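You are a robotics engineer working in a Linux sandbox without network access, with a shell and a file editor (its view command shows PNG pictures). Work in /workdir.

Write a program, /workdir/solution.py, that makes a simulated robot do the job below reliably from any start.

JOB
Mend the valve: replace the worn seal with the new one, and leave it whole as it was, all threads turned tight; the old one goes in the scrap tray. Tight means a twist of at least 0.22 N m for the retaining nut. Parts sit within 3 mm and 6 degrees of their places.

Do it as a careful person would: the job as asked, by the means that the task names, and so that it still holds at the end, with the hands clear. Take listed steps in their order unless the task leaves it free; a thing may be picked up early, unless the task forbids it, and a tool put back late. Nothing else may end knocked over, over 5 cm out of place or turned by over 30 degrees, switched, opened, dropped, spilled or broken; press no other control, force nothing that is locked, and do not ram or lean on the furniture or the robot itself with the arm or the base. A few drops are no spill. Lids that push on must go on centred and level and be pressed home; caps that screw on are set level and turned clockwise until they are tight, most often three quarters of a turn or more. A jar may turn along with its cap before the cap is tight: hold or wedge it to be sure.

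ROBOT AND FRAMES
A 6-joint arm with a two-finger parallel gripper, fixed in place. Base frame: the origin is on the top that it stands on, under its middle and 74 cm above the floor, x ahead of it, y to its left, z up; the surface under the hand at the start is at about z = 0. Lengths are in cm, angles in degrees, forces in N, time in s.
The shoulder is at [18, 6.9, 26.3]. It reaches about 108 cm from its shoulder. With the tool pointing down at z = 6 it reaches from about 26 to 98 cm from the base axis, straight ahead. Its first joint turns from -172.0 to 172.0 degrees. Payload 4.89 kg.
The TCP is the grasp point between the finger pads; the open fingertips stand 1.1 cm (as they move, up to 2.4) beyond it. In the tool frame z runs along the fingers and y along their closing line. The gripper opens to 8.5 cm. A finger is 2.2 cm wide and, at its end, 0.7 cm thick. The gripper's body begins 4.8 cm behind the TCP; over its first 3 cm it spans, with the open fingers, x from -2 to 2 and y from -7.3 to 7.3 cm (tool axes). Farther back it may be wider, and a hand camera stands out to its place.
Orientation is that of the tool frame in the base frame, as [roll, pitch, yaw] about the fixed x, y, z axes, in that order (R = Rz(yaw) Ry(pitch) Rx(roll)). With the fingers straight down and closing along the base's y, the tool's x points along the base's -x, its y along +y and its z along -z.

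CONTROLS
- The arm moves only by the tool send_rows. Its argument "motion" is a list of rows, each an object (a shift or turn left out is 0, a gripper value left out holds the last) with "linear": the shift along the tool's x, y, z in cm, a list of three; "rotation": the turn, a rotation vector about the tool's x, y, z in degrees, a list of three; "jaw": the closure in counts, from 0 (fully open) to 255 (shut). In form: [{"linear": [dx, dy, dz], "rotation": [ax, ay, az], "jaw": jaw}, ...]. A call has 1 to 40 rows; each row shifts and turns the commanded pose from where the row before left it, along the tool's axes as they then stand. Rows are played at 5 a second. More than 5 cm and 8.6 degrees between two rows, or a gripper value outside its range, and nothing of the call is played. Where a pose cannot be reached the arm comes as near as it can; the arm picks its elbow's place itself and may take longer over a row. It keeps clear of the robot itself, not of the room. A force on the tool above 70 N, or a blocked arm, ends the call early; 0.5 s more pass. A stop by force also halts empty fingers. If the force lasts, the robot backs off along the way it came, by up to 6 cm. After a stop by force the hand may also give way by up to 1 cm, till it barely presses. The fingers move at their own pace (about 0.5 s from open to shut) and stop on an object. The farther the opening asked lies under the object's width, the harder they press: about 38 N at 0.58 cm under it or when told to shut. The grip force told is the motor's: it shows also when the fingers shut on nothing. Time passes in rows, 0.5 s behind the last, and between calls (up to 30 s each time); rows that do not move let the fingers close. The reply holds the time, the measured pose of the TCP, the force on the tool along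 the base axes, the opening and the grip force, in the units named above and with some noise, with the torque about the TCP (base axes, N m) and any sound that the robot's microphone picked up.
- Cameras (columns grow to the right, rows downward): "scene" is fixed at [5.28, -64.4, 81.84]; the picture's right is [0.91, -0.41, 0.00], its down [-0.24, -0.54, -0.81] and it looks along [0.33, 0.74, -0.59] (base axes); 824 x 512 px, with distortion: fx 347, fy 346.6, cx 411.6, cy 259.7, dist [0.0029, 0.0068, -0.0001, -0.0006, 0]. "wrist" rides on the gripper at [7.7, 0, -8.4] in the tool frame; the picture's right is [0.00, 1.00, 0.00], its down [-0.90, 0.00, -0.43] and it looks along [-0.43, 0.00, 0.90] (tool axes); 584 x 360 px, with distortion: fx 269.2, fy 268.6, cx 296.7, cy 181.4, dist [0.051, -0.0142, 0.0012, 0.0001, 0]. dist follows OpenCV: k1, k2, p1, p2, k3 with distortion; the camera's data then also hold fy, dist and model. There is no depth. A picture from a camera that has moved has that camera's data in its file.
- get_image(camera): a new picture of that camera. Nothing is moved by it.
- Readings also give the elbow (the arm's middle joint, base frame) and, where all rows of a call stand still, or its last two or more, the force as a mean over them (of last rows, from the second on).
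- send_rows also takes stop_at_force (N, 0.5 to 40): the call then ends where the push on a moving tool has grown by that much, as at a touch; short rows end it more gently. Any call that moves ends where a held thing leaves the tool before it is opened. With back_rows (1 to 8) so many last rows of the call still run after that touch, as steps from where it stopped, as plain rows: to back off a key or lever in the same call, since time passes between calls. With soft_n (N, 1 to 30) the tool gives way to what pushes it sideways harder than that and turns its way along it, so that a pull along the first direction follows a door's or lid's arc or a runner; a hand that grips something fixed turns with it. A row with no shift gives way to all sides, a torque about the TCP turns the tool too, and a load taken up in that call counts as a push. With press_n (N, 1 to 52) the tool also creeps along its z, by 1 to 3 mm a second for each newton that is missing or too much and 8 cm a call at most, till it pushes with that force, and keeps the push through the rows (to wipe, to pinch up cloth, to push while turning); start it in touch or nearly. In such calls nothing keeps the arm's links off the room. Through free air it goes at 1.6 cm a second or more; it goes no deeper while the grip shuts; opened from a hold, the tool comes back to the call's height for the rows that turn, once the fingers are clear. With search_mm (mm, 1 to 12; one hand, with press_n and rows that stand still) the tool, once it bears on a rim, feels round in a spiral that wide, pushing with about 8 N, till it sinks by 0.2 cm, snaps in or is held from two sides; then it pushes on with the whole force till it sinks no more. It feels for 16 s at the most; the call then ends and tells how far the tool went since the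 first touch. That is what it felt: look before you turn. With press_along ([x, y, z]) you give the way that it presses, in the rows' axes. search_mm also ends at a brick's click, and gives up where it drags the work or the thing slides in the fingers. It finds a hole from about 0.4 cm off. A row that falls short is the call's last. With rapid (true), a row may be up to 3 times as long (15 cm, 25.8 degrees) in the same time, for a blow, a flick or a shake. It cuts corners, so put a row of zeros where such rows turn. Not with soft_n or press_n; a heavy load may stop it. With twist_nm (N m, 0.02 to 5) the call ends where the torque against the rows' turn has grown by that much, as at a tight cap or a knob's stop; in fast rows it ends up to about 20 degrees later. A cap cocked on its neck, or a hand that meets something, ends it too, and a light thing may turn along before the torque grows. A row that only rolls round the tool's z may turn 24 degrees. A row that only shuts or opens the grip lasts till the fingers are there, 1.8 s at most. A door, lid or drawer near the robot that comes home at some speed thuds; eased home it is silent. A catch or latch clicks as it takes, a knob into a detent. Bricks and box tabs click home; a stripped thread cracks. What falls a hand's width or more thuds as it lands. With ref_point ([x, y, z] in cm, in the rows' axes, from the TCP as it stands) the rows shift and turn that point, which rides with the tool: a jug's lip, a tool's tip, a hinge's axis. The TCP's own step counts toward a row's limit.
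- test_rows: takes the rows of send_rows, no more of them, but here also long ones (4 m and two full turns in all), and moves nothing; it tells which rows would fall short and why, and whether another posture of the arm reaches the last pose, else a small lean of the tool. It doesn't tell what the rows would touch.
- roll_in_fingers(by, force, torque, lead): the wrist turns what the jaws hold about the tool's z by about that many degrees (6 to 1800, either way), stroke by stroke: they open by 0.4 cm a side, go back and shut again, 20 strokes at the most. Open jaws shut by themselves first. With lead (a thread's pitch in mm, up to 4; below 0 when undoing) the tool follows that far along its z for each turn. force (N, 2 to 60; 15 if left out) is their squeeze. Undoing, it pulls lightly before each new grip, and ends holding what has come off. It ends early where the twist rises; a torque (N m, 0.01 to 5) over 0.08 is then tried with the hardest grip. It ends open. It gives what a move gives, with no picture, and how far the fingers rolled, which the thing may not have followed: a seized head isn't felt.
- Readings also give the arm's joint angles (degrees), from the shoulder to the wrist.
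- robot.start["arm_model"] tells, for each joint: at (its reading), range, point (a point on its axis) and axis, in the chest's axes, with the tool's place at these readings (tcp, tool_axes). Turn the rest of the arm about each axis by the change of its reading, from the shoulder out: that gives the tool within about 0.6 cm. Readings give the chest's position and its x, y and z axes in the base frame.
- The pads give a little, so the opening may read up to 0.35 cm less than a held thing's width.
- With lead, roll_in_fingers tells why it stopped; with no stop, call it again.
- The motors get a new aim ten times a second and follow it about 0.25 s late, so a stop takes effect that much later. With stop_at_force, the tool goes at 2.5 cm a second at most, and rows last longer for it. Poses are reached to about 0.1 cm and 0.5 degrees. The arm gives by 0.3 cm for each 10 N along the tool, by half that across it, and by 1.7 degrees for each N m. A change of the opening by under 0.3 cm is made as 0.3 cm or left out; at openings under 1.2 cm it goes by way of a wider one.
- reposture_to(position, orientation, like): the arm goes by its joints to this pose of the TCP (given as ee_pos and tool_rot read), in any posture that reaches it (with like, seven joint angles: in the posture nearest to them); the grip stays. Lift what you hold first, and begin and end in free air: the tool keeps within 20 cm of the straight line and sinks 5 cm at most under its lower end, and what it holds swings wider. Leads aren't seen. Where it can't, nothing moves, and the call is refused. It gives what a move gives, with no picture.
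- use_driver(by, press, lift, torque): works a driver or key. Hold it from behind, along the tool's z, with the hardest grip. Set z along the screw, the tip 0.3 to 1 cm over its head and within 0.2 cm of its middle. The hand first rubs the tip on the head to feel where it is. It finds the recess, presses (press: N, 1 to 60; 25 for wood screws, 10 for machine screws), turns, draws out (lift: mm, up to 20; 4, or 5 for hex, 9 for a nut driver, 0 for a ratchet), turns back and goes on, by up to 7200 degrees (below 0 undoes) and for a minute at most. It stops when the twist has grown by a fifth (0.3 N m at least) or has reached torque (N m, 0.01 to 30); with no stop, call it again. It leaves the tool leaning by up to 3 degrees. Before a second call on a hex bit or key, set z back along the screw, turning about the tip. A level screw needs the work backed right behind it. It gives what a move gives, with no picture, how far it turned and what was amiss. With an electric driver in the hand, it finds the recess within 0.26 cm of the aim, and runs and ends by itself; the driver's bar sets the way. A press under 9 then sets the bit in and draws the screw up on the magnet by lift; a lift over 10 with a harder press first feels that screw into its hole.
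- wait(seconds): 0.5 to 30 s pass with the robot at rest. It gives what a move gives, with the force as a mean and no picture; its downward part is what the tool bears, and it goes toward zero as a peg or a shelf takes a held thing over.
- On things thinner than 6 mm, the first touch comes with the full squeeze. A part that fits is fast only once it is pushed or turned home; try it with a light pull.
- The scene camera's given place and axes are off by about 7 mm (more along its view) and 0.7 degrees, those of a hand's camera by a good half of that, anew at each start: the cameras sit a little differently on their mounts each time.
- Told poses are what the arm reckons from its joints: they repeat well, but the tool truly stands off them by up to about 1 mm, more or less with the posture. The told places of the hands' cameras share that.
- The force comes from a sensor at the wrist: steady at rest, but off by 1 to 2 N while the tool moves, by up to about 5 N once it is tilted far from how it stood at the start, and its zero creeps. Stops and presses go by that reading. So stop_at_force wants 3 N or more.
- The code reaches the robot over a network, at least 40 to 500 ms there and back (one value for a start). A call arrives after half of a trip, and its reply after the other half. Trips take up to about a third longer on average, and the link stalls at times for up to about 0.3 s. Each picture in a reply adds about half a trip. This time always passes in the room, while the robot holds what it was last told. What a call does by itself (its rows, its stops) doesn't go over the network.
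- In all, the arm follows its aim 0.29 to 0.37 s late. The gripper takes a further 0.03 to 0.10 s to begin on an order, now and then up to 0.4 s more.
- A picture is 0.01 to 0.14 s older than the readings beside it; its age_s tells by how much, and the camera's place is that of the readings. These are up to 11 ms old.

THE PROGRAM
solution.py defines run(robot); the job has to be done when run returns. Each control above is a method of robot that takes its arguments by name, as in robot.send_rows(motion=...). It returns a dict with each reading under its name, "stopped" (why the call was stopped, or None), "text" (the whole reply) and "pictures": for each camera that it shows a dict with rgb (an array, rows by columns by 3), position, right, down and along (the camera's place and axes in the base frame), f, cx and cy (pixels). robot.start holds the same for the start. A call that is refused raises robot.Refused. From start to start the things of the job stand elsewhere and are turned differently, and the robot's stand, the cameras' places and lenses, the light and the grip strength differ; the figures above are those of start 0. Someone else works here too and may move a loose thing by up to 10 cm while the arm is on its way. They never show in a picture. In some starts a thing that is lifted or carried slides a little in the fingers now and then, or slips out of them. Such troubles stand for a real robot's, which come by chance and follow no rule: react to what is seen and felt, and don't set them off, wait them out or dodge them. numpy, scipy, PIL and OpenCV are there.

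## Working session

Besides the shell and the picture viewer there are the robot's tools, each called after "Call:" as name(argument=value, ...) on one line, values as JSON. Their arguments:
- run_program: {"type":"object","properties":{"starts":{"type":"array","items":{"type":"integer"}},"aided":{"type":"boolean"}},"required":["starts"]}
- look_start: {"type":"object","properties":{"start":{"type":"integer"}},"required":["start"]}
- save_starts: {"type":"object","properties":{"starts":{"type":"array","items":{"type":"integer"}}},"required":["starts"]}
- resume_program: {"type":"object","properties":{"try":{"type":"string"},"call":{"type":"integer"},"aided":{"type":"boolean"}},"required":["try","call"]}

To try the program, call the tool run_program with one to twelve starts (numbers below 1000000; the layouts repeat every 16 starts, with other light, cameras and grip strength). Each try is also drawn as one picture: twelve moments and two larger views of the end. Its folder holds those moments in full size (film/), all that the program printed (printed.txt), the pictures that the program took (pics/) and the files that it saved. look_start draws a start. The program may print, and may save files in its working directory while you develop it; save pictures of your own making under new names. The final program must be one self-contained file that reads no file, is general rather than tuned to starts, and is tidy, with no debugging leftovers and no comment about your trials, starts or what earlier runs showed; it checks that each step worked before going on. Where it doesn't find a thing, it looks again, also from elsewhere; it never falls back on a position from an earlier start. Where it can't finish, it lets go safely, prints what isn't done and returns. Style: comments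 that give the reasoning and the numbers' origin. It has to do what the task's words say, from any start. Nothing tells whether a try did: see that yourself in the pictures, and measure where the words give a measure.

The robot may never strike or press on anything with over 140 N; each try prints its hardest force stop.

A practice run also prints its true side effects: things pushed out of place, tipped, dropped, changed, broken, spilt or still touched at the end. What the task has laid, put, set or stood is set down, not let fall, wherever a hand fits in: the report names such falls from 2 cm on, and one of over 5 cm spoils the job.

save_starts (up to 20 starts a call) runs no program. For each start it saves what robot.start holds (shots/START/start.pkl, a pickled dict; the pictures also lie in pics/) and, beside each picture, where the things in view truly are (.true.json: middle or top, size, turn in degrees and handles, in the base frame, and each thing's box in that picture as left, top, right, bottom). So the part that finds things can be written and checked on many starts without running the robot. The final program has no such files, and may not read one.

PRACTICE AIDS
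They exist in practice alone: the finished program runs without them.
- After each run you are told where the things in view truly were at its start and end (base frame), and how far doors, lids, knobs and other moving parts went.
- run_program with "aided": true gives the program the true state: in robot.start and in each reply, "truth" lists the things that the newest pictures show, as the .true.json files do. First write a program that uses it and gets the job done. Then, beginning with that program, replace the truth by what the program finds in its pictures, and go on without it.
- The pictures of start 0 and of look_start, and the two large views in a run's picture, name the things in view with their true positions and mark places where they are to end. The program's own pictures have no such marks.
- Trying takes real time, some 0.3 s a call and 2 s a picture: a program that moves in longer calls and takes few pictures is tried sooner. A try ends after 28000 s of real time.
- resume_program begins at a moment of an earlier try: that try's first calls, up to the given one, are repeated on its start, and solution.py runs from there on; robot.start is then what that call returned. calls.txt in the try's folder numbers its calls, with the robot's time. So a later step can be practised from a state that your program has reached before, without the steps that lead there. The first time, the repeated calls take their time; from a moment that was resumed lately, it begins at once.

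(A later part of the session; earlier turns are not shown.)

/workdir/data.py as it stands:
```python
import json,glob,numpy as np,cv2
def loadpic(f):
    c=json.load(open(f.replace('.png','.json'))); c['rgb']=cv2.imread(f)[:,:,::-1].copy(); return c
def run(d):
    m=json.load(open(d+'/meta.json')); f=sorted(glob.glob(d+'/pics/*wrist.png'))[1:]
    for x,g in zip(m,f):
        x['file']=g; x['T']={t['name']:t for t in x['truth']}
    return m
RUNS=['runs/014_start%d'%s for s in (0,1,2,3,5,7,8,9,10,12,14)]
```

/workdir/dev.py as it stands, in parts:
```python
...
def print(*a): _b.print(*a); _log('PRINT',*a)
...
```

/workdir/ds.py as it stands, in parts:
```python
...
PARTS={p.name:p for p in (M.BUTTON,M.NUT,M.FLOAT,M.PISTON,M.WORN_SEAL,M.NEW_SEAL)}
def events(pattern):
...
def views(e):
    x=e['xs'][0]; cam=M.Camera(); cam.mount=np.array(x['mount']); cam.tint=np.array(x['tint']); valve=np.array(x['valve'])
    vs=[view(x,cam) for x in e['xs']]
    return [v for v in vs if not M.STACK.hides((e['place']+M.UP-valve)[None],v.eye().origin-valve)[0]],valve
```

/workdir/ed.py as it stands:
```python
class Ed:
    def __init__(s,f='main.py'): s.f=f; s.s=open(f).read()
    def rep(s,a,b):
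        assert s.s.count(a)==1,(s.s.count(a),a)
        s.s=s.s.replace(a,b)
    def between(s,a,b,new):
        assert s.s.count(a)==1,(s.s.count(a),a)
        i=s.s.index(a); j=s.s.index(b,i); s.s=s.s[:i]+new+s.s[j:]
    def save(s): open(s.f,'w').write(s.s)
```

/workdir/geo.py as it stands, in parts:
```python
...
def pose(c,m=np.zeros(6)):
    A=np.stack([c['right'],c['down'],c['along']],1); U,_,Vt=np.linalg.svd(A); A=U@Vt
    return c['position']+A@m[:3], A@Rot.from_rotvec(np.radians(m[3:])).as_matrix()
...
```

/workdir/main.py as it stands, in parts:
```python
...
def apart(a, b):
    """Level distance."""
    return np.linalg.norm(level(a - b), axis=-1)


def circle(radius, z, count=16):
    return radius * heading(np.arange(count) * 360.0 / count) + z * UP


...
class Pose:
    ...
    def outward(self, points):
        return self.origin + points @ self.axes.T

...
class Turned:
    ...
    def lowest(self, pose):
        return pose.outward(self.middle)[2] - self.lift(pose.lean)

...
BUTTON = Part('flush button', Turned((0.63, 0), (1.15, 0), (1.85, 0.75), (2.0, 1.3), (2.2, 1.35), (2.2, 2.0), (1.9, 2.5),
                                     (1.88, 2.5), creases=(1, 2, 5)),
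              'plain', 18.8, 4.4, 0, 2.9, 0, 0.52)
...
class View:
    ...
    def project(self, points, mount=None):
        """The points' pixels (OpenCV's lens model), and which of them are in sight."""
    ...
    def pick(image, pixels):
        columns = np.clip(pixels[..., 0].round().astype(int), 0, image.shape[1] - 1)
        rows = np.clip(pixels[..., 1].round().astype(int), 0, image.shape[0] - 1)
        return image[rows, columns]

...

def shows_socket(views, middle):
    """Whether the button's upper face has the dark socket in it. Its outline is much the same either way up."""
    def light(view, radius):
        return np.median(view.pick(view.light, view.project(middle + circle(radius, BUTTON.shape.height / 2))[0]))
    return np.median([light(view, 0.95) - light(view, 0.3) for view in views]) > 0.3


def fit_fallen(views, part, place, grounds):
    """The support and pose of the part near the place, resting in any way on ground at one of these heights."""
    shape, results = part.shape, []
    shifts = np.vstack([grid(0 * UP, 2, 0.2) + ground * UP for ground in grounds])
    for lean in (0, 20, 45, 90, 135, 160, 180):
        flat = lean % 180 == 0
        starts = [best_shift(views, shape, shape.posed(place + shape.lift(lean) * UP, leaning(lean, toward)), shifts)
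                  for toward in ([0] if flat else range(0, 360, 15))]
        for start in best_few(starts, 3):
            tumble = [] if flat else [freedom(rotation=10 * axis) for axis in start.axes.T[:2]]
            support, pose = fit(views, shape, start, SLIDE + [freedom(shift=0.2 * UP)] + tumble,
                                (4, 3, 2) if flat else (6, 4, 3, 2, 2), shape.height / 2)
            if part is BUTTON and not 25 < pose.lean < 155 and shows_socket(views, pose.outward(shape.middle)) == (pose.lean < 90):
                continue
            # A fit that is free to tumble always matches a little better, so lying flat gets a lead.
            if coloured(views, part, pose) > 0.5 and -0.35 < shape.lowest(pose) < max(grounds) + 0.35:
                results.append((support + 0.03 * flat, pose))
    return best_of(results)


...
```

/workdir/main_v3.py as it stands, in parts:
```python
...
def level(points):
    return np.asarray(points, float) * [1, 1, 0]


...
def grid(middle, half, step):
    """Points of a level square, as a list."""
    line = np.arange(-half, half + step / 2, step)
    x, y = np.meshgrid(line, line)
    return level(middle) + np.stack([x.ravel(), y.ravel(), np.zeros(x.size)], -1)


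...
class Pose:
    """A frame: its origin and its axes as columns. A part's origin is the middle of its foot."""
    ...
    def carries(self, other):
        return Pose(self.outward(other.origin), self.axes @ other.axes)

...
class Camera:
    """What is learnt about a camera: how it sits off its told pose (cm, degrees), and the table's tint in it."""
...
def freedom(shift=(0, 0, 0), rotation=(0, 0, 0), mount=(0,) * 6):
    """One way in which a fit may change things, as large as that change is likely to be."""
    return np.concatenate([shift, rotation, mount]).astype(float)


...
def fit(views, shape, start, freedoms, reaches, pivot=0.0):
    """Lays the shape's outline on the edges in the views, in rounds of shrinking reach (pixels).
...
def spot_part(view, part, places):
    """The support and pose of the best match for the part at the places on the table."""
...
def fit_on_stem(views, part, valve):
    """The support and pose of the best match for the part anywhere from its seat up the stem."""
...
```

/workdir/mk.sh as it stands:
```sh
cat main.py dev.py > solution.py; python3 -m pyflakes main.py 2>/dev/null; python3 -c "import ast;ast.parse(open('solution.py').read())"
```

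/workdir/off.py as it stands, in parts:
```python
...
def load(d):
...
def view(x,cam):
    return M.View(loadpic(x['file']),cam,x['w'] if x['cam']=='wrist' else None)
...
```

```bash
cd /workdir && cat > e2.py <<'E'
from ed import Ed
e=Ed()
e.between('def shows_socket(views, middle):','def fit_fallen','''def right_way_up(views, pose):
    """Whether the button shows the face that the pose says. Only its foot has a dark socket; the outlines are alike."""
    def light(view, radius):
        ring = pose.outward(circle(radius, BUTTON.shape.height * (pose.lean < 90)))
        return np.median(view.pick(view.light, view.project(ring)[0]))
    return (np.median([light(view, 0.95) - light(view, 0.3) for view in views]) > 0.3) == (pose.lean > 90)


''')
e.rep('''            if part is BUTTON and not 25 < pose.lean < 155 and shows_socket(views, pose.outward(shape.middle)) == (pose.lean < 90):
''','''            if part is BUTTON and abs(pose.lean - 90) > 60 and not right_way_up(views, pose):
''')
e.save()
E
python3 e2.py && cat > t17.py <<'E'
from ds import *
import sys,time
from multiprocessing import Pool
def f(e):
    vs,valve=views(e)
    if len(vs)<2: return ''
    tr=e['xs'][-1]['T'].get('tray')
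    g=[0]+([0.7] if M.apart(e['place'],valve)<12 else [])+([0.4] if tr and M.apart(e['place'],np.array(tr['centre']))<9 else [])
    part=PARTS[e['name']]; t0=time.process_time()
    s,p=M.fit_fallen(vs,part,e['place'],g)
    out='%s %-13s %s n%d %s true %s -> %.2f'%(e['d'][5:],e['name'],e['place'][:2],len(vs),g,e['t'] and e['t']['tilt'],s)
    if p is not None:
        m=p.outward(part.shape.middle)
        out+=' lean %d low %.2f dv %.1f'%(p.lean,part.shape.lowest(p),M.apart(m,valve))
        if e['t']: out+=' err %s'%np.round(m-e['t']['centre'],1)
        else: out+=' near %s'%e['near']
    return out+' %.0fs'%(time.process_time()-t0)
if __name__=='__main__':
    E=events('runs/02[67]_*')
    keep=[];seen=[]
    for e in E:
        if not any(e['d']==d and n==e['name'] and M.apart(e['place'],p)<2.5 for d,n,p in seen): keep.append(e); seen.append((e['d'],e['name'],e['place']))
    keep.sort(key=lambda e:(e['name'],e['t'] is None))
    for o in Pool(2).imap(f,keep):
        if o: print(o,flush=True)
E
OMP_NUM_THREADS=1 OPENBLAS_NUM_THREADS=1 timeout 570 python3 t17.py
```

```text
026_start49 float         [38.  2.] n3 [0] true 0 -> 0.96 lean 0 low -0.10 dv 16.5 err [ 0.  -0.  -0.1] 3s
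026_start51 float         [ 50. -14.] n3 [0, 0.7] true 170 -> 0.95 lean 169 low -0.09 dv 10.7 err [ 0.2 -0.1 -0.1] 6s
027_start49 float         [89. 15.] n3 [0, 0.4] true 23 -> 0.92 lean 23 low 0.37 dv 33.9 err [ 0.1 -0.1  0. ] 6s
027_start49 float         [ 79. -11.] n3 [0] true 0 -> 0.94 lean 0 low -0.04 dv 29.9 err [-0.  -0.1 -0. ] 3s
027_start50 float         [ 63. -10.] n3 [0] true 0 -> 1.00 lean 0 low -0.06 dv 17.7 err [-0.  -0.1 -0.1] 3s
027_start51 float         [89. -1.] n3 [0] true 180 -> 0.99 lean 180 low -0.12 dv 34.5 err [ 0.1 -0.1 -0.1] 4s
026_start48 float         [ 33. -54.] n3 [0, 0.4] true None -> 0.00 6s
026_start48 float         [ 37. -53.] n3 [0, 0.4] true None -> 0.00 7s
026_start48 float         [ 33. -49.] n3 [0, 0.4] true None -> 0.00 6s
026_start48 float         [ 37. -49.] n3 [0, 0.4] true None -> 0.00 7s
026_start48 float         [ 39. -44.] n3 [0, 0.4] true None -> 0.00 6s
026_start48 float         [ 35. -45.] n3 [0, 0.4] true None -> 0.00 7s
026_start50 float         [42. 26.] n3 [0] true None -> 0.00 3s
026_start50 float         [75. 29.] n3 [0] true None -> 0.00 3s
026_start50 float         [73. 36.] n3 [0] true None -> 0.00 3s
026_start50 float         [40. 41.] n3 [0] true None -> 0.00 3s
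026_start50 float         [47. 35.] n3 [0] true None -> 0.00 3s
026_start50 float         [43. 45.] n3 [0] true None -> 0.00 3s
026_start50 float         [78. 39.] n3 [0] true None -> 0.00 3s
026_start48 flush button  [ 82. -42.] n3 [0, 0.4] true 0 -> 0.79 lean 0 low 0.59 dv 33.9 err [0.  0.  0.1] 10s
026_start49 flush button  [83. 12.] n3 [0, 0.4] true 47 -> 0.60 lean 50 low 0.43 dv 28.8 err [-0.  -0.   0.1] 10s
026_start49 flush button  [84. 15.] n3 [0, 0.4] true 47 -> 0.57 lean 48 low 0.46 dv 28.9 err [ 0.  -0.   0.1] 10s
026_start50 flush button  [55. 20.] n3 [0] true 134 -> 0.68 lean 134 low -0.05 dv 11.6 err [-0.1  0.  -0. ] 5s
026_start51 flush button  [ 49. -14.] n3 [0] true 0 -> 0.77 lean 0 low 0.07 dv 12.5 err [ 0.1 -0.1  0. ] 5s
026_start51 flush button  [ 45. -11.] n3 [0] true 0 -> 0.78 lean 0 low 0.08 dv 13.2 err [ 0.1 -0.2  0. ] 5s
027_start49 flush button  [107.  -2.] n3 [0] true 0 -> 0.69 lean 0 low -0.01 dv 53.7 err [ 0.1 -0.1 -0.1] 5s
027_start49 flush button  [ 59. -13.] n3 [0] true 0 -> 0.73 lean 0 low -0.02 dv 22.1 err [ 0.  -0.1 -0.1] 5s
027_start50 flush button  [ 70. -14.] n3 [0] true 180 -> 0.80 lean 180 low -0.02 dv 26.0 err [-0.   0.  -0.1] 5s
027_start50 flush button  [ 43. -10.] n3 [0] true 0 -> 0.81 lean 0 low 0.03 dv 20.3 err [-0. -0. -0.] 5s
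027_start51 flush button  [100.  -7.] n3 [0] true 180 -> 0.72 lean 180 low -0.02 dv 46.4 err [ 0.2 -0.2 -0.1] 5s
027_start51 flush button  [ 54. -27.] n3 [0] true 47 -> 0.60 lean 47 low -0.12 dv 24.1 err [ 0.1 -0.2 -0.1] 5s
027_start51 flush button  [ 59. -22.] n3 [0] true 180 -> 0.77 lean 180 low -0.02 dv 19.9 err [ 0.1 -0.1 -0.1] 5s
027_start48 flush button  [ 51. -28.] n2 [0, 0.7] true None -> 0.56 lean 84 low 0.08 dv 3.2 near [] 7s
027_start48 flush button  [ 62. -27.] n2 [0, 0.7] true None -> 0.34 lean 86 low -0.05 dv 6.4 near [] 7s
027_start48 flush button  [74. 24.] n3 [0] true None -> 0.00 5s
027_start48 flush button  [63. 25.] n3 [0] true None -> 0.00 5s
027_start48 flush button  [55. -3.] n3 [0] true None -> 0.37 lean 79 low 0.07 dv 18.9 near [] 5s
027_start48 flush button  [ 59. -27.] n2 [0, 0.7] true None -> 0.55 lean 88 low -0.03 dv 3.1 near [] 6s
027_start48 flush button  [78. 27.] n3 [0] true None -> 0.43 lean 69 low 0.11 dv 55.7 near [] 5s
027_start48 flush button  [80. 24.] n3 [0] true None -> 0.49 lean 66 low 0.07 dv 53.8 near [] 5s
027_start50 flush button  [43. -5.] n3 [0] true None -> 0.35 lean 35 low -0.04 dv 18.7 near ['flush button'] 5s
027_start51 flush button  [ 53. -23.] n3 [0] true None -> 0.29 lean 44 low -0.21 dv 22.2 near ['flush button'] 5s
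027_start51 flush button  [ 10. -37.] n3 [0] true None -> 0.27 lean 78 low -0.05 dv 57.8 near [] 5s
026_start49 new seal      [40. 15.] n3 [0] true 0 -> 0.89 lean 0 low -0.09 dv 17.0 err [ 0.1 -0.1 -0.1] 4s
026_start51 new seal      [ 66. -23.] n3 [0] true 180 -> 0.98 lean 180 low -0.05 dv 20.9 err [ 0.1 -0.2 -0.1] 4s
027_start49 new seal      [47. 27.] n3 [0] true 121 -> 0.79 lean 119 low -0.12 dv 21.2 err [ 0.  0. -0.] 4s
027_start49 new seal      [65. -5.] n3 [0] true 180 -> 1.01 lean 180 low -0.10 dv 15.6 err [ 0.  -0.1 -0.1] 4s
027_start50 new seal      [74.  2.] n3 [0] true 0 -> 0.89 lean 0 low -0.08 dv 19.2 err [-0.  -0.1 -0.1] 4s
027_start50 new seal      [45.  2.] n3 [0, 0.7] true 0 -> 0.90 lean 0 low 0.03 dv 11.2 err [-0.  -0.1  0. ] 7s
026_start48 new seal      [ 61. -40.] n3 [0] true None -> 0.89 lean 0 low -0.04 dv 17.5 near [] 4s
026_start48 new seal      [ 28. -21.] n3 [0, 0.4] true None -> 0.00 7s
026_start48 new seal      [ 23. -19.] n3 [0, 0.4] true None -> 0.00 7s
026_start48 new seal      [ 27. -17.] n3 [0, 0.4] true None -> 0.00 7s
026_start48 new seal      [ 22. -15.] n3 [0, 0.4] true None -> 0.00 7s
026_start48 new seal      [58. -9.] n3 [0] true None -> 0.87 lean 142 low -0.10 dv 15.1 near [] 4s
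026_start50 new seal      [44. -5.] n3 [0] true None -> 0.98 lean 180 low -0.07 dv 15.5 near [] 4s
026_start48 piston        [ 39. -39.] n3 [0] true 93 -> 0.73 lean 94 low -0.03 dv 21.4 err [ 0.  -0.   0.1] 4s
026_start49 piston        [69. 20.] n3 [0] true 93 -> 0.76 lean 93 low 0.11 dv 19.0 err [0.  0.  0.1] 4s
026_start49 piston        [39. 17.] n3 [0] true 0 -> 0.78 lean 0 low -0.02 dv 19.1 err [-0. -0. -0.] 4s
026_start50 piston        [45. 16.] n3 [0] true 0 -> 0.86 lean 0 low -0.01 dv 13.4 err [-0.1 -0.1 -0. ] 4s
027_start50 piston        [87. 22.] n3 [0] true 93 -> 0.83 lean 93 low 0.02 dv 34.0 err [-0.1 -0.1  0. ] 4s
027_start50 piston        [ 49. -13.] n3 [0] true 0 -> 0.85 lean 0 low -0.05 dv 20.8 err [ 0.  -0.  -0.1] 4s
026_start48 piston        [ 33. -54.] n3 [0, 0.4] true None -> 0.00 8s
026_start48 piston        [ 37. -53.] n3 [0, 0.4] true None -> 0.31 lean 118 low 0.19 dv 32.1 near ['scrap tray'] 8s
026_start48 piston        [ 33. -49.] n3 [0, 0.4] true None -> 0.35 lean 87 low 0.01 dv 32.1 near ['scrap tray'] 8s
026_start48 piston        [ 37. -49.] n3 [0, 0.4] true None -> 0.33 lean 46 low 0.43 dv 28.1 near ['flush button', 'scrap tray'] 9s
026_start48 piston        [ 40. -43.] n3 [0, 0.4] true None -> 0.50 lean 88 low -0.18 dv 22.0 near ['flush button', 'piston'] 8s
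026_start48 piston        [ 34. -45.] n3 [0, 0.4] true None -> 0.29 lean 14 low 0.29 dv 31.1 near ['flush button', 'scrap tray'] 8s
026_start51 piston        [ 89. -10.] n3 [0, 0.4] true None -> 0.00 8s
026_start51 piston        [ 89. -15.] n3 [0, 0.4] true None -> 0.00 8s
026_start51 piston        [52. -9.] n2 [0, 0.7] true None -> 0.43 lean 98 low 0.00 dv 5.6 near ['float'] 5s
026_start51 piston        [59. -5.] n2 [0, 0.7] true None -> 0.59 lean 93 low 0.87 dv 5.2 near [] 5s
026_start51 piston        [110. -42.] n3 [0] true None -> 0.23 lean 126 low -0.03 dv 66.4 near [] 4s
026_start51 piston        [107. -40.] n3 [0] true None -> 0.17 lean 91 low -0.02 dv 61.3 near [] 4s
026_start51 piston        [ 22. -59.] n3 [0] true None -> 0.25 lean 64 low 0.18 dv 65.7 near [] 4s
026_start51 piston        [ 26. -59.] n3 [0] true None -> 0.38 lean 84 low -0.12 dv 64.2 near [] 4s
026_start51 piston        [ 26. -46.] n3 [0] true None -> 0.26 lean 93 low 0.01 dv 51.7 near [] 4s
026_start51 piston        [ 28. -38.] n3 [0] true None -> 0.20 lean 60 low 0.15 dv 44.8 near [] 4s
026_start51 piston        [ 32. -59.] n3 [0] true None -> 0.17 lean 47 low -0.09 dv 60.8 near [] 4s
026_start51 piston        [ 37. -59.] n3 [0] true None -> 0.19 lean 82 low -0.24 dv 58.3 near [] 4s
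026_start51 piston        [ 42. -59.] n3 [0] true None -> 0.21 lean 111 low 0.22 dv 57.7 near [] 4s
027_start49 piston        [ 83. -27.] n3 [0] true None -> 0.30 lean 110 low -0.28 dv 45.1 near [] 4s
027_start49 piston        [60.  6.] n2 [0, 0.7] true None -> 0.48 lean 92 low 0.11 dv 4.8 near [] 5s
027_start49 piston        [119.  56.] n3 [0] true None -> 0.00 4s
027_start49 piston        [57.  2.] n3 [0, 0.7] true None -> 0.36 lean 126 low 0.84 dv 4.1 near [] 8s
027_start49 piston        [91. 38.] n3 [0] true None -> 0.00 4s
027_start49 piston        [ 94. -27.] n3 [0] true None -> 0.32 lean 110 low -0.30 dv 52.5 near [] 4s
027_start49 piston        [59. 10.] n2 [0, 0.7] true None -> 0.45 lean 94 low 0.07 dv 5.6 near [] 5s
027_start49 piston        [83. 20.] n3 [0, 0.4] true None -> 0.00 8s
027_start49 piston        [81. 15.] n3 [0, 0.4] true None -> 0.00 8s
027_start49 piston        [78. -6.] n3 [0] true None -> 0.00 4s
027_start51 piston        [  8. -37.] n3 [0] true None -> 0.22 lean 103 low -0.15 dv 57.3 near [] 4s
027_start51 piston        [ 28. -37.] n3 [0] true None -> 0.30 lean 122 low 0.25 dv 44.1 near [] 4s
027_start51 piston        [ 13. -37.] n3 [0] true None -> 0.26 lean 104 low -0.13 dv 53.9 near [] 4s
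027_start51 piston        [ 79. -37.] n3 [0] true None -> 0.20 lean 19 low -0.01 dv 41.8 near [] 4s
027_start51 piston        [ 33. -37.] n3 [0] true None -> 0.32 lean 120 low 0.13 dv 40.3 near [] 4s
027_start51 piston        [ 40. -37.] n3 [0] true None -> 0.23 lean 51 low 0.03 dv 35.8 near [] 4s
027_start51 piston        [60. -6.] n2 [0, 0.7] true None -> 0.58 lean 93 low 0.81 dv 5.4 near [] 5s
027_start51 piston        [60. -1.] n2 [0, 0.7] true None -> 0.58 lean 92 low 0.08 dv 5.4 near [] 5s
027_start51 piston        [56. -9.] n3 [0, 0.7] true None -> 0.35 lean 87 low -0.10 dv 5.0 near [] 8s
027_start51 piston        [51. -1.] n3 [0, 0.7] true None -> 0.45 lean 148 low 0.74 dv 1.5 near [] 9s
027_start51 piston        [28. 34.] n3 [0] true None -> 0.00 4s
027_start51 piston        [31. 37.] n3 [0] true None -> 0.00 4s
026_start48 retaining nut [ 51. -41.] n3 [0] true 0 -> 0.97 lean 0 low 0.05 dv 17.7 err [-0.   0.1 -0. ] 4s
026_start49 retaining nut [40. 13.] n3 [0] true 0 -> 0.84 lean 0 low -0.02 dv 16.5 err [ 0.1 -0.1 -0.1] 4s
026_start51 retaining nut [ 87. -14.] n3 [0, 0.4] true 0 -> 0.93 lean 0 low 0.46 dv 32.0 err [ 0.2 -0.1 -0. ] 6s
026_start51 retaining nut [ 57. -23.] n3 [0] true 0 -> 0.95 lean 0 low 0.02 dv 20.1 err [ 0.1 -0.2 -0.1] 3s
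027_start49 retaining nut [66. 18.] n3 [0] true 0 -> 0.86 lean 0 low -0.03 dv 16.2 err [ 0.1 -0.1 -0.1] 4s
027_start49 retaining nut [63. 18.] n3 [0] true 0 -> 0.86 lean 0 low -0.01 dv 13.5 err [ 0.  -0.  -0.1] 4s
027_start50 retaining nut [12. 12.] n3 [0] true 0 -> 0.67 lean 0 low 0.05 dv 43.8 err [-0.  -0.1 -0. ] 4s
027_start51 retaining nut [ 52. -13.] n3 [0, 0.7] true 0 -> 0.93 lean 0 low -0.01 dv 11.0 err [ 0.2 -0.2 -0.1] 6s
026_start48 retaining nut [ 33. -54.] n3 [0, 0.4] true None -> 0.00 6s
026_start48 retaining nut [ 37. -52.] n3 [0, 0.4] true None -> 0.00 6s
026_start48 retaining nut [ 33. -49.] n3 [0, 0.4] true None -> 0.27 lean 128 low 0.44 dv 32.0 near ['scrap tray'] 6s
026_start48 retaining nut [ 35. -46.] n3 [0, 0.4] true None -> 0.45 lean 64 low -0.22 dv 30.2 near ['flush button', 'scrap tray'] 6s
026_start50 retaining nut [ 26. -34.] n3 [0] true None -> 0.24 lean 103 low -0.09 dv 50.3 near [] 4s
026_start50 retaining nut [ 30. -32.] n3 [0] true None -> 0.35 lean 98 low 0.03 dv 45.4 near [] 4s
026_start50 retaining nut [ 31. -43.] n3 [0] true None -> 0.25 lean 99 low 0.00 dv 54.4 near [] 4s
026_start50 retaining nut [ 25. -42.] n3 [0] true None -> 0.27 lean 86 low -0.10 dv 56.3 near [] 4s
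026_start50 retaining nut [ 35. -41.] n3 [0] true None -> 0.30 lean 95 low -0.06 dv 52.1 near [] 4s
026_start50 retaining nut [ 40. -41.] n3 [0] true None -> 0.27 lean 85 low -0.07 dv 49.1 near [] 4s
026_start50 retaining nut [54. 22.] n3 [0] true None -> 0.46 lean 139 low 0.02 dv 13.0 near ['flush button'] 3s
026_start50 retaining nut [60.  7.] n2 [0, 0.7] true None -> 0.55 lean 96 low -0.06 dv 2.7 near [] 4s
026_start50 retaining nut [58. 21.] n3 [0] true None -> 0.52 lean 102 low -0.09 dv 15.2 near ['flush button'] 4s
026_start50 retaining nut [62. 22.] n3 [0] true None -> 0.53 lean 83 low -0.04 dv 15.3 near [] 4s
027_start50 retaining nut [67. 19.] n3 [0] true None -> 0.55 lean 102 low 0.01 dv 19.0 near [] 4s
027_start50 retaining nut [104.  47.] n3 [0] true None -> 0.37 lean 106 low -0.10 dv 63.8 near [] 4s
027_start50 retaining nut [60.  8.] n2 [0, 0.7] true None -> 0.58 lean 98 low 0.03 dv 2.6 near [] 4s
027_start50 retaining nut [15. 35.] n3 [0] true None -> 0.00 4s
027_start50 retaining nut [28. 40.] n3 [0] true None -> 0.00 4s
027_start50 retaining nut [39. 59.] n3 [0] true None -> 0.43 lean 98 low 0.01 dv 55.1 near [] 4s
027_start50 retaining nut [34. 61.] n3 [0] true None -> 0.42 lean 81 low -0.11 dv 56.8 near [] 4s
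027_start50 retaining nut [ 96. -27.] n3 [0] true None -> 0.34 lean 106 low -0.09 dv 51.9 near [] 4s
027_start50 retaining nut [ 32. -26.] n3 [0] true None -> 0.25 lean 120 low -0.16 dv 40.6 near [] 3s
027_start50 retaining nut [25. 46.] n3 [0] true None -> 0.00 3s
027_start50 retaining nut [54.  2.] n2 [0, 0.7] true None -> 0.64 lean 96 low -0.09 dv 3.1 near [] 4s
026_start51 worn seal     [ 51. -15.] n3 [0] true 150 -> 0.58 lean 151 low -0.16 dv 11.9 err [ 0.1 -0.2 -0.1] 4s
027_start49 worn seal     [88. 14.] n3 [0, 0.4] true 180 -> 0.71 lean 180 low 0.29 dv 33.2 err [ 0.  -0.1 -0.1] 7s
027_start50 worn seal     [87.  4.] n3 [0, 0.4] true 29 -> 0.69 lean 28 low 0.28 dv 32.1 err [-0.   0.  -0.1] 7s
026_start48 worn seal     [ 28. -21.] n3 [0, 0.4] true None -> 0.00 7s
026_start48 worn seal     [ 24. -20.] n3 [0, 0.4] true None -> 0.00 7s
026_start48 worn seal     [ 28. -17.] n3 [0, 0.4] true None -> 0.00 7s
026_start48 worn seal     [ 22. -16.] n3 [0, 0.4] true None -> 0.00 7s
026_start48 worn seal     [ 29. -28.] n3 [0] true None -> 0.00 4s
026_start48 worn seal     [ 83. -39.] n3 [0] true None -> 0.76 lean 180 low -0.08 dv 33.5 near [] 4s
026_start49 worn seal     [80. 41.] n3 [0] true None -> 0.00 4s
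026_start49 worn seal     [ 38. -46.] n3 [0] true None -> 0.00 4s
026_start49 worn seal     [ 42. -46.] n3 [0] true None -> 0.00 4s
026_start49 worn seal     [ 40. -42.] n3 [0] true None -> 0.00 4s
026_start49 worn seal     [ 38. -39.] n3 [0] true None -> 0.00 4s
026_start49 worn seal     [ 39. -35.] n3 [0] true None -> 0.00 4s
026_start49 worn seal     [ 22. -34.] n3 [0] true None -> 0.00 4s
026_start50 worn seal     [42. 26.] n3 [0] true None -> 0.00 4s
026_start50 worn seal     [40. 42.] n3 [0] true None -> 0.00 4s
026_start50 worn seal     [76. 28.] n3 [0] true None -> 0.00 4s
027_start51 worn seal     [ 82. -11.] n3 [0, 0.4] true None -> 0.66 lean 143 low 0.47 dv 27.1 near [] 8s
```

```bash
cd /workdir && cat > t18.py <<'E'
from off import *
import main_v3 as O
from multiprocessing import Pool
def f(d):
    out=[]
    try: m=load(d)
    except Exception: return out
    for x in m:
        if x.get('part')!='flush button' or x['valve'] is None or x['cam']!='wrist': continue
        cam=M.Camera(); cam.mount=np.array(x['mount']); cam.tint=np.array(x['tint']); v=view(x,cam); valve=np.array(x['valve'])
        t=[t for t in x['truth'] if t['name']=='flush button']
        t=t[0] if t else None
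        res=[]
        for K in (O,M):
            B=K.BUTTON
            if 'side_view' in x['who']:
                kind='stem on' if t and M.apart(np.array(t['centre']),valve)<1 else 'stem off'
                s,p=M.fit_on_stem([v],B,valve); res+=[round(s,2),p and round(p.origin[2],2)]
            elif t and t['centre'][2]<2 and t['tilt']==0 and not x['held']:
                kind='table '+x['who'][-1]
                c=M.level(t['centre'])
                s,p=M.spot_part(v,B,M.grid(c,5,0.4)); res+=[round(s,2),p and round(float(M.apart(p.origin,c)),2)]
            elif x['held'] and t:
                kind='held'
                tool=M.Pose(np.array(x['ee']),M.Rotation.from_euler('xyz',x['rot'],degrees=True).as_matrix())
                st=tool.carries(M.Pose(np.array(x['held'][0]),np.array(x['held'][1]))); a,c,l=tool.axes.T
                fr=[M.freedom(shift=0.12*a),M.freedom(shift=0.12*l),M.freedom(shift=0.08*c),M.freedom(rotation=c),M.freedom(rotation=np.cross(c,M.UP))]
                s,p=M.fit([v],B.shape,st,fr,(4,3,2.5),1.25); res+=[round(s,2),round(float(np.linalg.norm(st.outward(B.shape.middle)-t['centre'])),2)]
        if res: out.append((kind,res,x['file']))
    return out
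if __name__=='__main__':
    R=sum(Pool(2).map(f,sorted(glob.glob('runs/02[03]_*'))),[])
    for k in sorted({r[0] for r in R}):
        r=[x[1] for x in R if x[0]==k]
        print(k,len(r)); print('  old',[(float(a[0]),a[1] and float(a[1])) for a in sorted(r,key=lambda a:a[0])][:12]); print('  new',[(float(a[2]),a[3] and float(a[3])) for a in sorted(r,key=lambda a:a[2])][:12], 'median',np.median([a[0] for a in r]),np.median([a[2] for a in r]))
E
OMP_NUM_THREADS=1 OPENBLAS_NUM_THREADS=1 timeout 570 python3 t18.py
```

```text
held 64
  old [(0.0, 25.05), (0.03, 31.11), (0.49, 0.08), (0.56, 0.17), (0.57, 0.05), (0.58, 0.08), (0.6, 0.07), (0.6, 0.06), (0.61, 0.04), (0.61, 0.07), (0.62, 0.04), (0.63, 0.08)]
  new [(0.0, 25.05), (0.02, 31.11), (0.45, 0.08), (0.53, 0.07), (0.54, 0.17), (0.55, 0.08), (0.56, 0.08), (0.57, 0.04), (0.57, 0.07), (0.57, 0.05), (0.58, 0.06), (0.6, 0.14)] median 0.72 0.695
stem off 2
  old [(0.26, 18.32), (0.32, 18.25)]
  new [(0.2, 18.31), (0.35, 19.99)] median 0.29000000000000004 0.275
stem on 15
  old [(0.43, 18.77), (0.44, 18.73), (0.49, 18.77), (0.5, 18.79), (0.5, 18.75), (0.53, 18.74), (0.53, 18.8), (0.55, 18.76), (0.56, 18.77), (0.56, 18.76), (0.57, 18.79), (0.64, 18.77)]
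  new [(0.44, 18.7), (0.46, 18.74), (0.5, 18.73), (0.51, 18.73), (0.51, 18.76), (0.52, 18.73), (0.53, 18.74), (0.53, 18.76), (0.55, 18.73), (0.56, 18.76), (0.57, 18.74), (0.57, 18.76)] median 0.55 0.53
table look 34
  old [(0.56, 0.08), (0.57, 0.08), (0.62, 0.52), (0.62, 0.23), (0.63, 0.09), (0.64, 0.06), (0.66, 0.06), (0.66, 0.06), (0.67, 0.04), (0.67, 0.11), (0.67, 0.14), (0.69, 0.07)]
  new [(0.57, 0.09), (0.65, 0.11), (0.65, 0.52), (0.65, 0.07), (0.67, 0.05), (0.67, 0.13), (0.72, 0.12), (0.72, 0.08), (0.72, 0.06), (0.72, 0.04), (0.73, 0.03), (0.74, 0.04)] median 0.71 0.75
```

```bash
cd /workdir && sh mk.sh && python3 -c "import solution" && cat rep.py
```

```text
import sys,glob,re
for d in sorted(glob.glob('runs/%s_*'%sys.argv[1])):
    L=open(d+'/log.txt').read().split('\n')
    out=[]; part=''
    for l in L:
        if l.startswith('====='): part=l[6:]
        if l.startswith(('PRINT','Trace','  File')) or re.match(r'[A-Za-z.]*(Error|Refused)',l):
            if 'valve is whole' not in l: out.append('  '+l[:200])
        m=re.match(r'## (hold|grip|locate) (.*?) (\[[^\]]*\] )?\(\[([^\]]*)\], .lean., ([\d.]+), (\d+)',l)
        if m:
            e=[abs(float(x)) for x in m.group(4).split(',')]
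            if max(e)>0.3 or abs(float(m.group(5))-int(m.group(6)))>3: out.append('  '+part+': '+l[:120])
        if l.startswith('## twist'): tw=l[9:13]
        m=re.match(r'## yaw (-?\d+) crowd ([\d.]+)',l)
        if m and float(m.group(2))>19: out.append('  '+part+': '+l)
    print(d,[l for l in L if l.startswith(('cpu','## twist'))]); print('\n'.join(out)) if out else 0
```

Call:
run_program(starts=[38,46,47,54,64,65,66,67,68,69,70,71], aided=true)

```text
start 38: the program ran to its end; ended at 880 s after 287 calls; force stops 0; side effects: none; picture: runs/028_start38/film.png
truly, at the start (base frame, cm): new seal middle [29.4, 52.2, 0.8], turned 117.0 degrees; piston middle [23.5, 40.2, 9.2], turned 45.0 degrees; float middle [23.5, 40.2, 13.6], turned 45.0 degrees; retaining nut middle [23.5, 40.2, 16.7], turned 45.0 degrees; flush button middle [23.5, 40.2, 20.0], turned 45.0 degrees; worn seal middle [23.5, 40.2, 5.8], turned 45.0 degrees; valve scrap top [49.7, 53.5, 0.4], turned 50.0 degrees
truly, at the end (base frame, cm): new seal middle [23.5, 40.1, 5.8], turned -62.0 degrees; piston middle [23.5, 40.2, 9.2], turned 46.0 degrees; float middle [23.5, 40.1, 13.6], turned 55.0 degrees; retaining nut middle [23.5, 40.2, 16.8], turned 64.0 degrees; flush button middle [23.5, 40.2, 20.0], turned 45.0 degrees; worn seal middle [49.5, 53.6, 1.2], turned -26.0 degrees; valve scrap top [49.7, 53.5, 0.4], turned 50.0 degrees; scrap tray middle [49.7, 53.5, 1.1], turned 50.0 degrees; leaflet middle [4.0, 64.8, 13.3], turned 30.0 degrees
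The valve is whole on its new seal, the nut is tight, and the worn seal lies in the scrap tray.

start 46: the program ran to its end; ended at 967 s after 291 calls; force stops 0; side effects: none; picture: runs/028_start46/film.png
truly, at the start (base frame, cm): new seal middle [71.4, -4.8, 0.8], turned -20.0 degrees; piston middle [55.0, -8.2, 9.2], turned 0.0 degrees; float middle [55.0, -8.2, 13.6], turned 0.0 degrees; retaining nut middle [55.0, -8.2, 16.7], turned 0.0 degrees; flush button middle [55.0, -8.2, 20.0], turned 0.0 degrees; worn seal middle [55.0, -8.2, 5.8], turned 0.0 degrees; valve scrap top [74.8, -17.1, 0.4], turned -159.0 degrees
truly, at the end (base frame, cm): new seal middle [55.0, -8.2, 5.8], turned 23.0 degrees; piston middle [55.1, -8.2, 9.2], turned 1.0 degrees; float middle [55.0, -8.2, 13.6], turned 0.0 degrees; retaining nut middle [55.0, -8.2, 16.8], turned 17.0 degrees; flush button middle [55.0, -8.2, 20.0], turned 10.0 degrees; worn seal middle [74.6, -17.1, 1.2], turned 72.0 degrees; valve scrap top [74.8, -17.2, 0.4], turned -159.0 degrees
new seal: it has slid in the fingers; trying again
The valve is whole on its new seal, the nut is tight, and the worn seal lies in the scrap tray.

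start 47: the program ran to its end; ended at 978 s after 323 calls; force stops 0; side effects: none; picture: runs/028_start47/film.png
truly, at the start (base frame, cm): new seal middle [72.8, 0.3, 0.8], turned -104.0 degrees; piston middle [55.0, 1.8, 9.2], turned 0.0 degrees; float middle [55.0, 1.8, 13.6], turned 0.0 degrees; retaining nut middle [55.0, 1.8, 16.7], turned 0.0 degrees; flush button middle [55.0, 1.8, 20.0], turned 0.0 degrees; worn seal middle [55.0, 1.8, 5.8], turned 0.0 degrees; valve scrap top [90.3, -2.1, 0.4], turned -21.0 degrees
truly, at the end (base frame, cm): new seal middle [55.0, 1.8, 5.8], turned 164.0 degrees; piston middle [55.0, 1.8, 9.2], turned 4.0 degrees; float middle [55.1, 1.8, 13.6], turned -2.0 degrees; retaining nut middle [55.0, 1.8, 16.7], turned -46.0 degrees; flush button middle [55.0, 1.8, 20.0], turned -1.0 degrees; worn seal middle [90.2, -2.3, 1.2], turned -29.0 degrees; valve scrap top [90.3, -2.1, 0.4], turned -21.0 degrees
new seal: the fingers are empty; trying again
The valve is whole on its new seal, the nut is tight, and the worn seal lies in the scrap tray.

start 54: the program ran to its end; ended at 978 s after 429 calls; force stops 0; side effects: valve piston on the floor; picture: runs/028_start54/film.png
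truly, at the start (base frame, cm): new seal middle [29.4, 52.2, 0.8], turned 117.0 degrees; piston middle [23.5, 40.2, 9.2], turned 45.0 degrees; float middle [23.5, 40.2, 13.6], turned 45.0 degrees; retaining nut middle [23.5, 40.2, 16.7], turned 45.0 degrees; flush button middle [23.5, 40.2, 20.0], turned 45.0 degrees; worn seal middle [23.5, 40.2, 5.8], turned 45.0 degrees; valve scrap top [49.7, 53.5, 0.4], turned 50.0 degrees
truly, at the end (base frame, cm): new seal middle [29.4, 52.2, 0.8], turned 117.0 degrees; float middle [36.9, 23.6, 1.8], turned -179.0 degrees; retaining nut middle [3.5, 36.3, 1.4], turned 90.0 degrees; flush button middle [37.6, 34.2, 1.3], turned 47.0 degrees; worn seal middle [23.5, 40.2, 5.8], turned 45.0 degrees; valve scrap top [49.7, 53.5, 0.4], turned 50.0 degrees; leaflet middle [4.0, 64.8, 13.3], turned 30.0 degrees
piston: it slipped out of the fingers; trying again
piston: it slipped out of the fingers; trying again
piston: it slipped out of the fingers; trying again
Stopped: the piston is nowhere to be seen. Not done: take off the piston; lay the worn seal in the scrap tray; put on the new seal; put on the piston; put on the float; put on the retaining nut; tighten the retaining nut; put on the flush button.

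start 64: the program ran to its end; ended at 957 s after 334 calls; force stops 0; side effects: none; picture: runs/028_start64/film.png
truly, at the start (base frame, cm): new seal middle [65.3, -32.8, 0.8], turned 51.0 degrees; piston middle [54.3, -23.5, 9.2], turned -45.0 degrees; float middle [54.3, -23.5, 13.6], turned -45.0 degrees; retaining nut middle [54.3, -23.5, 16.7], turned -45.0 degrees; flush button middle [54.3, -23.5, 20.0], turned -45.0 degrees; worn seal middle [54.3, -23.5, 5.8], turned -45.0 degrees; valve scrap top [78.5, -43.2, 0.4], turned -44.0 degrees
truly, at the end (base frame, cm): new seal middle [54.3, -23.5, 5.8], turned 38.0 degrees; piston middle [54.3, -23.6, 9.2], turned -45.0 degrees; float middle [54.3, -23.4, 13.6], turned -44.0 degrees; retaining nut middle [54.3, -23.5, 16.7], turned -42.0 degrees; flush button middle [54.3, -23.5, 20.0], turned -75.0 degrees; worn seal middle [78.4, -43.2, 1.2], turned -70.0 degrees; valve scrap top [78.5, -43.2, 0.4], turned -44.0 degrees
new seal: the fingers are empty; trying again
The valve is whole on its new seal, the nut is tight, and the worn seal lies in the scrap tray.

start 65: the program ran to its end; ended at 827 s after 272 calls; force stops 0; side effects: none; picture: runs/028_start65/film.png
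truly, at the start (base frame, cm): new seal middle [72.7, 1.6, 0.8], turned 11.0 degrees; piston middle [55.0, 6.8, 9.2], turned 0.0 degrees; float middle [55.0, 6.8, 13.6], turned 0.0 degrees; retaining nut middle [55.0, 6.8, 16.7], turned 0.0 degrees; flush button middle [55.0, 6.8, 20.0], turned 0.0 degrees; worn seal middle [55.0, 6.8, 5.8], turned 0.0 degrees; valve scrap top [85.0, 13.6, 0.4], turned -25.0 degrees; leaflet middle [62.9, 35.8, 13.3], turned -2.0 degrees
truly, at the end (base frame, cm): new seal middle [55.0, 6.8, 5.8], turned 4.0 degrees; piston middle [55.1, 6.8, 9.2], turned 0.0 degrees; float middle [55.0, 6.9, 13.6], turned 1.0 degrees; retaining nut middle [55.0, 6.8, 16.8], turned 3.0 degrees; flush button middle [55.0, 6.8, 20.0], turned 1.0 degrees; worn seal middle [85.0, 13.5, 1.2], turned 90.0 degrees; valve scrap top [85.1, 13.6, 0.4], turned -25.0 degrees
The valve is whole on its new seal, the nut is tight, and the worn seal lies in the scrap tray.

start 66: the program ran to its end; ended at 892 s after 292 calls; force stops 0; side effects: none; picture: runs/028_start66/film.png
truly, at the start (base frame, cm): new seal middle [73.9, 3.7, 0.8], turned -126.0 degrees; piston middle [55.0, 6.8, 9.2], turned 0.0 degrees; float middle [55.0, 6.8, 13.6], turned 0.0 degrees; retaining nut middle [55.0, 6.8, 16.7], turned 0.0 degrees; flush button middle [55.0, 6.8, 20.0], turned 0.0 degrees; worn seal middle [55.0, 6.8, 5.8], turned 0.0 degrees; valve scrap top [90.5, 6.6, 0.4], turned 16.0 degrees
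truly, at the end (base frame, cm): new seal middle [55.0, 6.8, 5.8], turned -152.0 degrees; piston middle [55.0, 6.8, 9.2], turned -1.0 degrees; float middle [55.1, 6.7, 13.6], turned -1.0 degrees; retaining nut middle [55.0, 6.8, 16.7], turned -16.0 degrees; flush button middle [55.0, 6.8, 20.0], turned 9.0 degrees; worn seal middle [90.4, 6.6, 1.2], turned -18.0 degrees; valve scrap top [90.5, 6.6, 0.4], turned 16.0 degrees; leaflet middle [57.7, 28.7, 13.3], turned -8.0 degrees
flush button: the fingers did not close on it; trying again
The valve is whole on its new seal, the nut is tight, and the worn seal lies in the scrap tray.

start 67: the program ran to its end; ended at 1380 s after 488 calls; force stops 0; side effects: none; picture: runs/028_start67/film.png
truly, at the start (base frame, cm): new seal middle [76.8, 4.2, 0.8], turned -28.0 degrees; piston middle [55.0, -3.2, 9.2], turned 0.0 degrees; float middle [55.0, -3.2, 13.6], turned 0.0 degrees; retaining nut middle [55.0, -3.2, 16.7], turned 0.0 degrees; flush button middle [55.0, -3.2, 20.0], turned 0.0 degrees; worn seal middle [55.0, -3.2, 5.8], turned 0.0 degrees; valve scrap top [83.3, -13.2, 0.4], turned 5.0 degrees
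truly, at the end (base frame, cm): new seal middle [55.0, -3.2, 5.8], turned -45.0 degrees; piston middle [54.9, -3.3, 9.2], turned -7.0 degrees; float middle [55.0, -3.3, 13.6], turned 102.0 degrees; retaining nut middle [55.0, -3.2, 16.8], turned 21.0 degrees; flush button middle [55.0, -3.2, 20.0], turned 6.0 degrees; worn seal middle [83.2, -13.2, 1.2], turned 34.0 degrees; valve scrap top [83.3, -13.2, 0.4], turned 5.0 degrees; scrap tray middle [83.3, -13.2, 1.1], turned 5.0 degrees
piston: it slipped out of the fingers; trying again
float: it is no longer where it was seen; trying again
The valve is whole on its new seal, the nut is tight, and the worn seal lies in the scrap tray.

start 68: the program ran to its end; ended at 906 s after 290 calls; force stops 0; side effects: none; picture: runs/028_start68/film.png
truly, at the start (base frame, cm): new seal middle [62.9, 2.4, 0.8], turned -66.0 degrees; piston middle [50.0, -3.2, 9.2], turned 0.0 degrees; float middle [50.0, -3.2, 13.6], turned 0.0 degrees; retaining nut middle [50.0, -3.2, 16.7], turned 0.0 degrees; flush button middle [50.0, -3.2, 20.0], turned 0.0 degrees; worn seal middle [50.0, -3.2, 5.8], turned 0.0 degrees; valve scrap top [75.2, -15.3, 0.4], turned -7.0 degrees
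truly, at the end (base frame, cm): new seal middle [50.0, -3.2, 5.8], turned 48.0 degrees; piston middle [49.9, -3.2, 9.2], turned -129.0 degrees; float middle [50.0, -3.3, 13.6], turned 3.0 degrees; retaining nut middle [50.0, -3.2, 16.7], turned 4.0 degrees; flush button middle [50.0, -3.2, 20.0], turned 0.0 degrees; worn seal middle [75.3, -15.1, 1.2], turned 129.0 degrees; valve scrap top [75.2, -15.3, 0.4], turned -7.0 degrees
The valve is whole on its new seal, the nut is tight, and the worn seal lies in the scrap tray.

start 69: the program ran to its end; ended at 900 s after 285 calls; force stops 0; side effects: none; picture: runs/028_start69/film.png
truly, at the start (base frame, cm): new seal middle [67.9, -8.6, 0.8], turned -121.0 degrees; piston middle [50.0, -3.2, 9.2], turned 0.0 degrees; float middle [50.0, -3.2, 13.6], turned 0.0 degrees; retaining nut middle [50.0, -3.2, 16.7], turned 0.0 degrees; flush button middle [50.0, -3.2, 20.0], turned 0.0 degrees; worn seal middle [50.0, -3.2, 5.8], turned 0.0 degrees; valve scrap top [83.8, -6.3, 0.4], turned -2.0 degrees; leaflet middle [45.1, 22.9, 13.3], turned -4.0 degrees
truly, at the end (base frame, cm): new seal middle [50.0, -3.2, 5.8], turned -37.0 degrees; piston middle [50.0, -3.3, 9.2], turned -1.0 degrees; float middle [50.0, -3.2, 13.6], turned 0.0 degrees; retaining nut middle [50.0, -3.2, 16.7], turned 3.0 degrees; flush button middle [50.0, -3.2, 20.0], turned 9.0 degrees; worn seal middle [83.7, -6.1, 1.2], turned -67.0 degrees; valve scrap top [83.8, -6.3, 0.4], turned -2.0 degrees
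The valve is whole on its new seal, the nut is tight, and the worn seal lies in the scrap tray.

start 70: the program ran to its end; ended at 1089 s after 395 calls; force stops 0; side effects: none; picture: runs/028_start70/film.png
truly, at the start (base frame, cm): new seal middle [29.4, 52.2, 0.8], turned 117.0 degrees; piston middle [23.5, 40.2, 9.2], turned 45.0 degrees; float middle [23.5, 40.2, 13.6], turned 45.0 degrees; retaining nut middle [23.5, 40.2, 16.7], turned 45.0 degrees; flush button middle [23.5, 40.2, 20.0], turned 45.0 degrees; worn seal middle [23.5, 40.2, 5.8], turned 45.0 degrees; valve scrap top [49.7, 53.5, 0.4], turned 50.0 degrees; leaflet middle [4.0, 64.8, 13.3], turned 30.0 degrees
truly, at the end (base frame, cm): new seal middle [23.5, 40.2, 5.8], turned -122.0 degrees; piston middle [23.5, 40.3, 9.2], turned 39.0 degrees; float middle [23.5, 40.2, 13.6], turned -38.0 degrees; retaining nut middle [23.5, 40.2, 16.8], turned 39.0 degrees; flush button middle [23.5, 40.2, 20.0], turned 44.0 degrees; worn seal middle [49.7, 53.4, 1.2], turned -118.0 degrees; valve scrap top [49.6, 53.5, 0.4], turned 49.0 degrees; scrap tray middle [49.6, 53.5, 1.1], turned 49.0 degrees; leaflet middle [4.0, 64.8, 13.3], turned 30.0 degrees
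float: it is no longer where it was seen; trying again
float: it slipped out of the fingers; trying again
The valve is whole on its new seal, the nut is tight, and the worn seal lies in the scrap tray.

start 71: the program ran to its end; ended at 836 s after 290 calls; force stops 0; side effects: none; picture: runs/028_start71/film.png
truly, at the start (base frame, cm): new seal middle [76.1, 5.3, 0.8], turned -74.0 degrees; piston middle [60.0, 6.8, 9.2], turned 0.0 degrees; float middle [60.0, 6.8, 13.6], turned 0.0 degrees; retaining nut middle [60.0, 6.8, 16.7], turned 0.0 degrees; flush button middle [60.0, 6.8, 20.0], turned 0.0 degrees; worn seal middle [60.0, 6.8, 5.8], turned 0.0 degrees; valve scrap top [91.0, 9.0, 0.4], turned -148.0 degrees
truly, at the end (base frame, cm): new seal middle [60.0, 6.8, 5.8], turned -131.0 degrees; piston middle [60.0, 6.9, 9.2], turned 47.0 degrees; float middle [60.0, 6.7, 13.6], turned -2.0 degrees; retaining nut middle [60.0, 6.8, 16.7], turned 7.0 degrees; flush button middle [60.0, 6.8, 20.0], turned 6.0 degrees; worn seal middle [91.0, 9.0, 1.2], turned 96.0 degrees; valve scrap top [91.1, 9.0, 0.4], turned -148.0 degrees; leaflet middle [61.1, 31.0, 13.3], turned 2.0 degrees
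piston: it is no longer where it was seen; trying again
The valve is whole on its new seal, the nut is tight, and the worn seal lies in the scrap tray.
```

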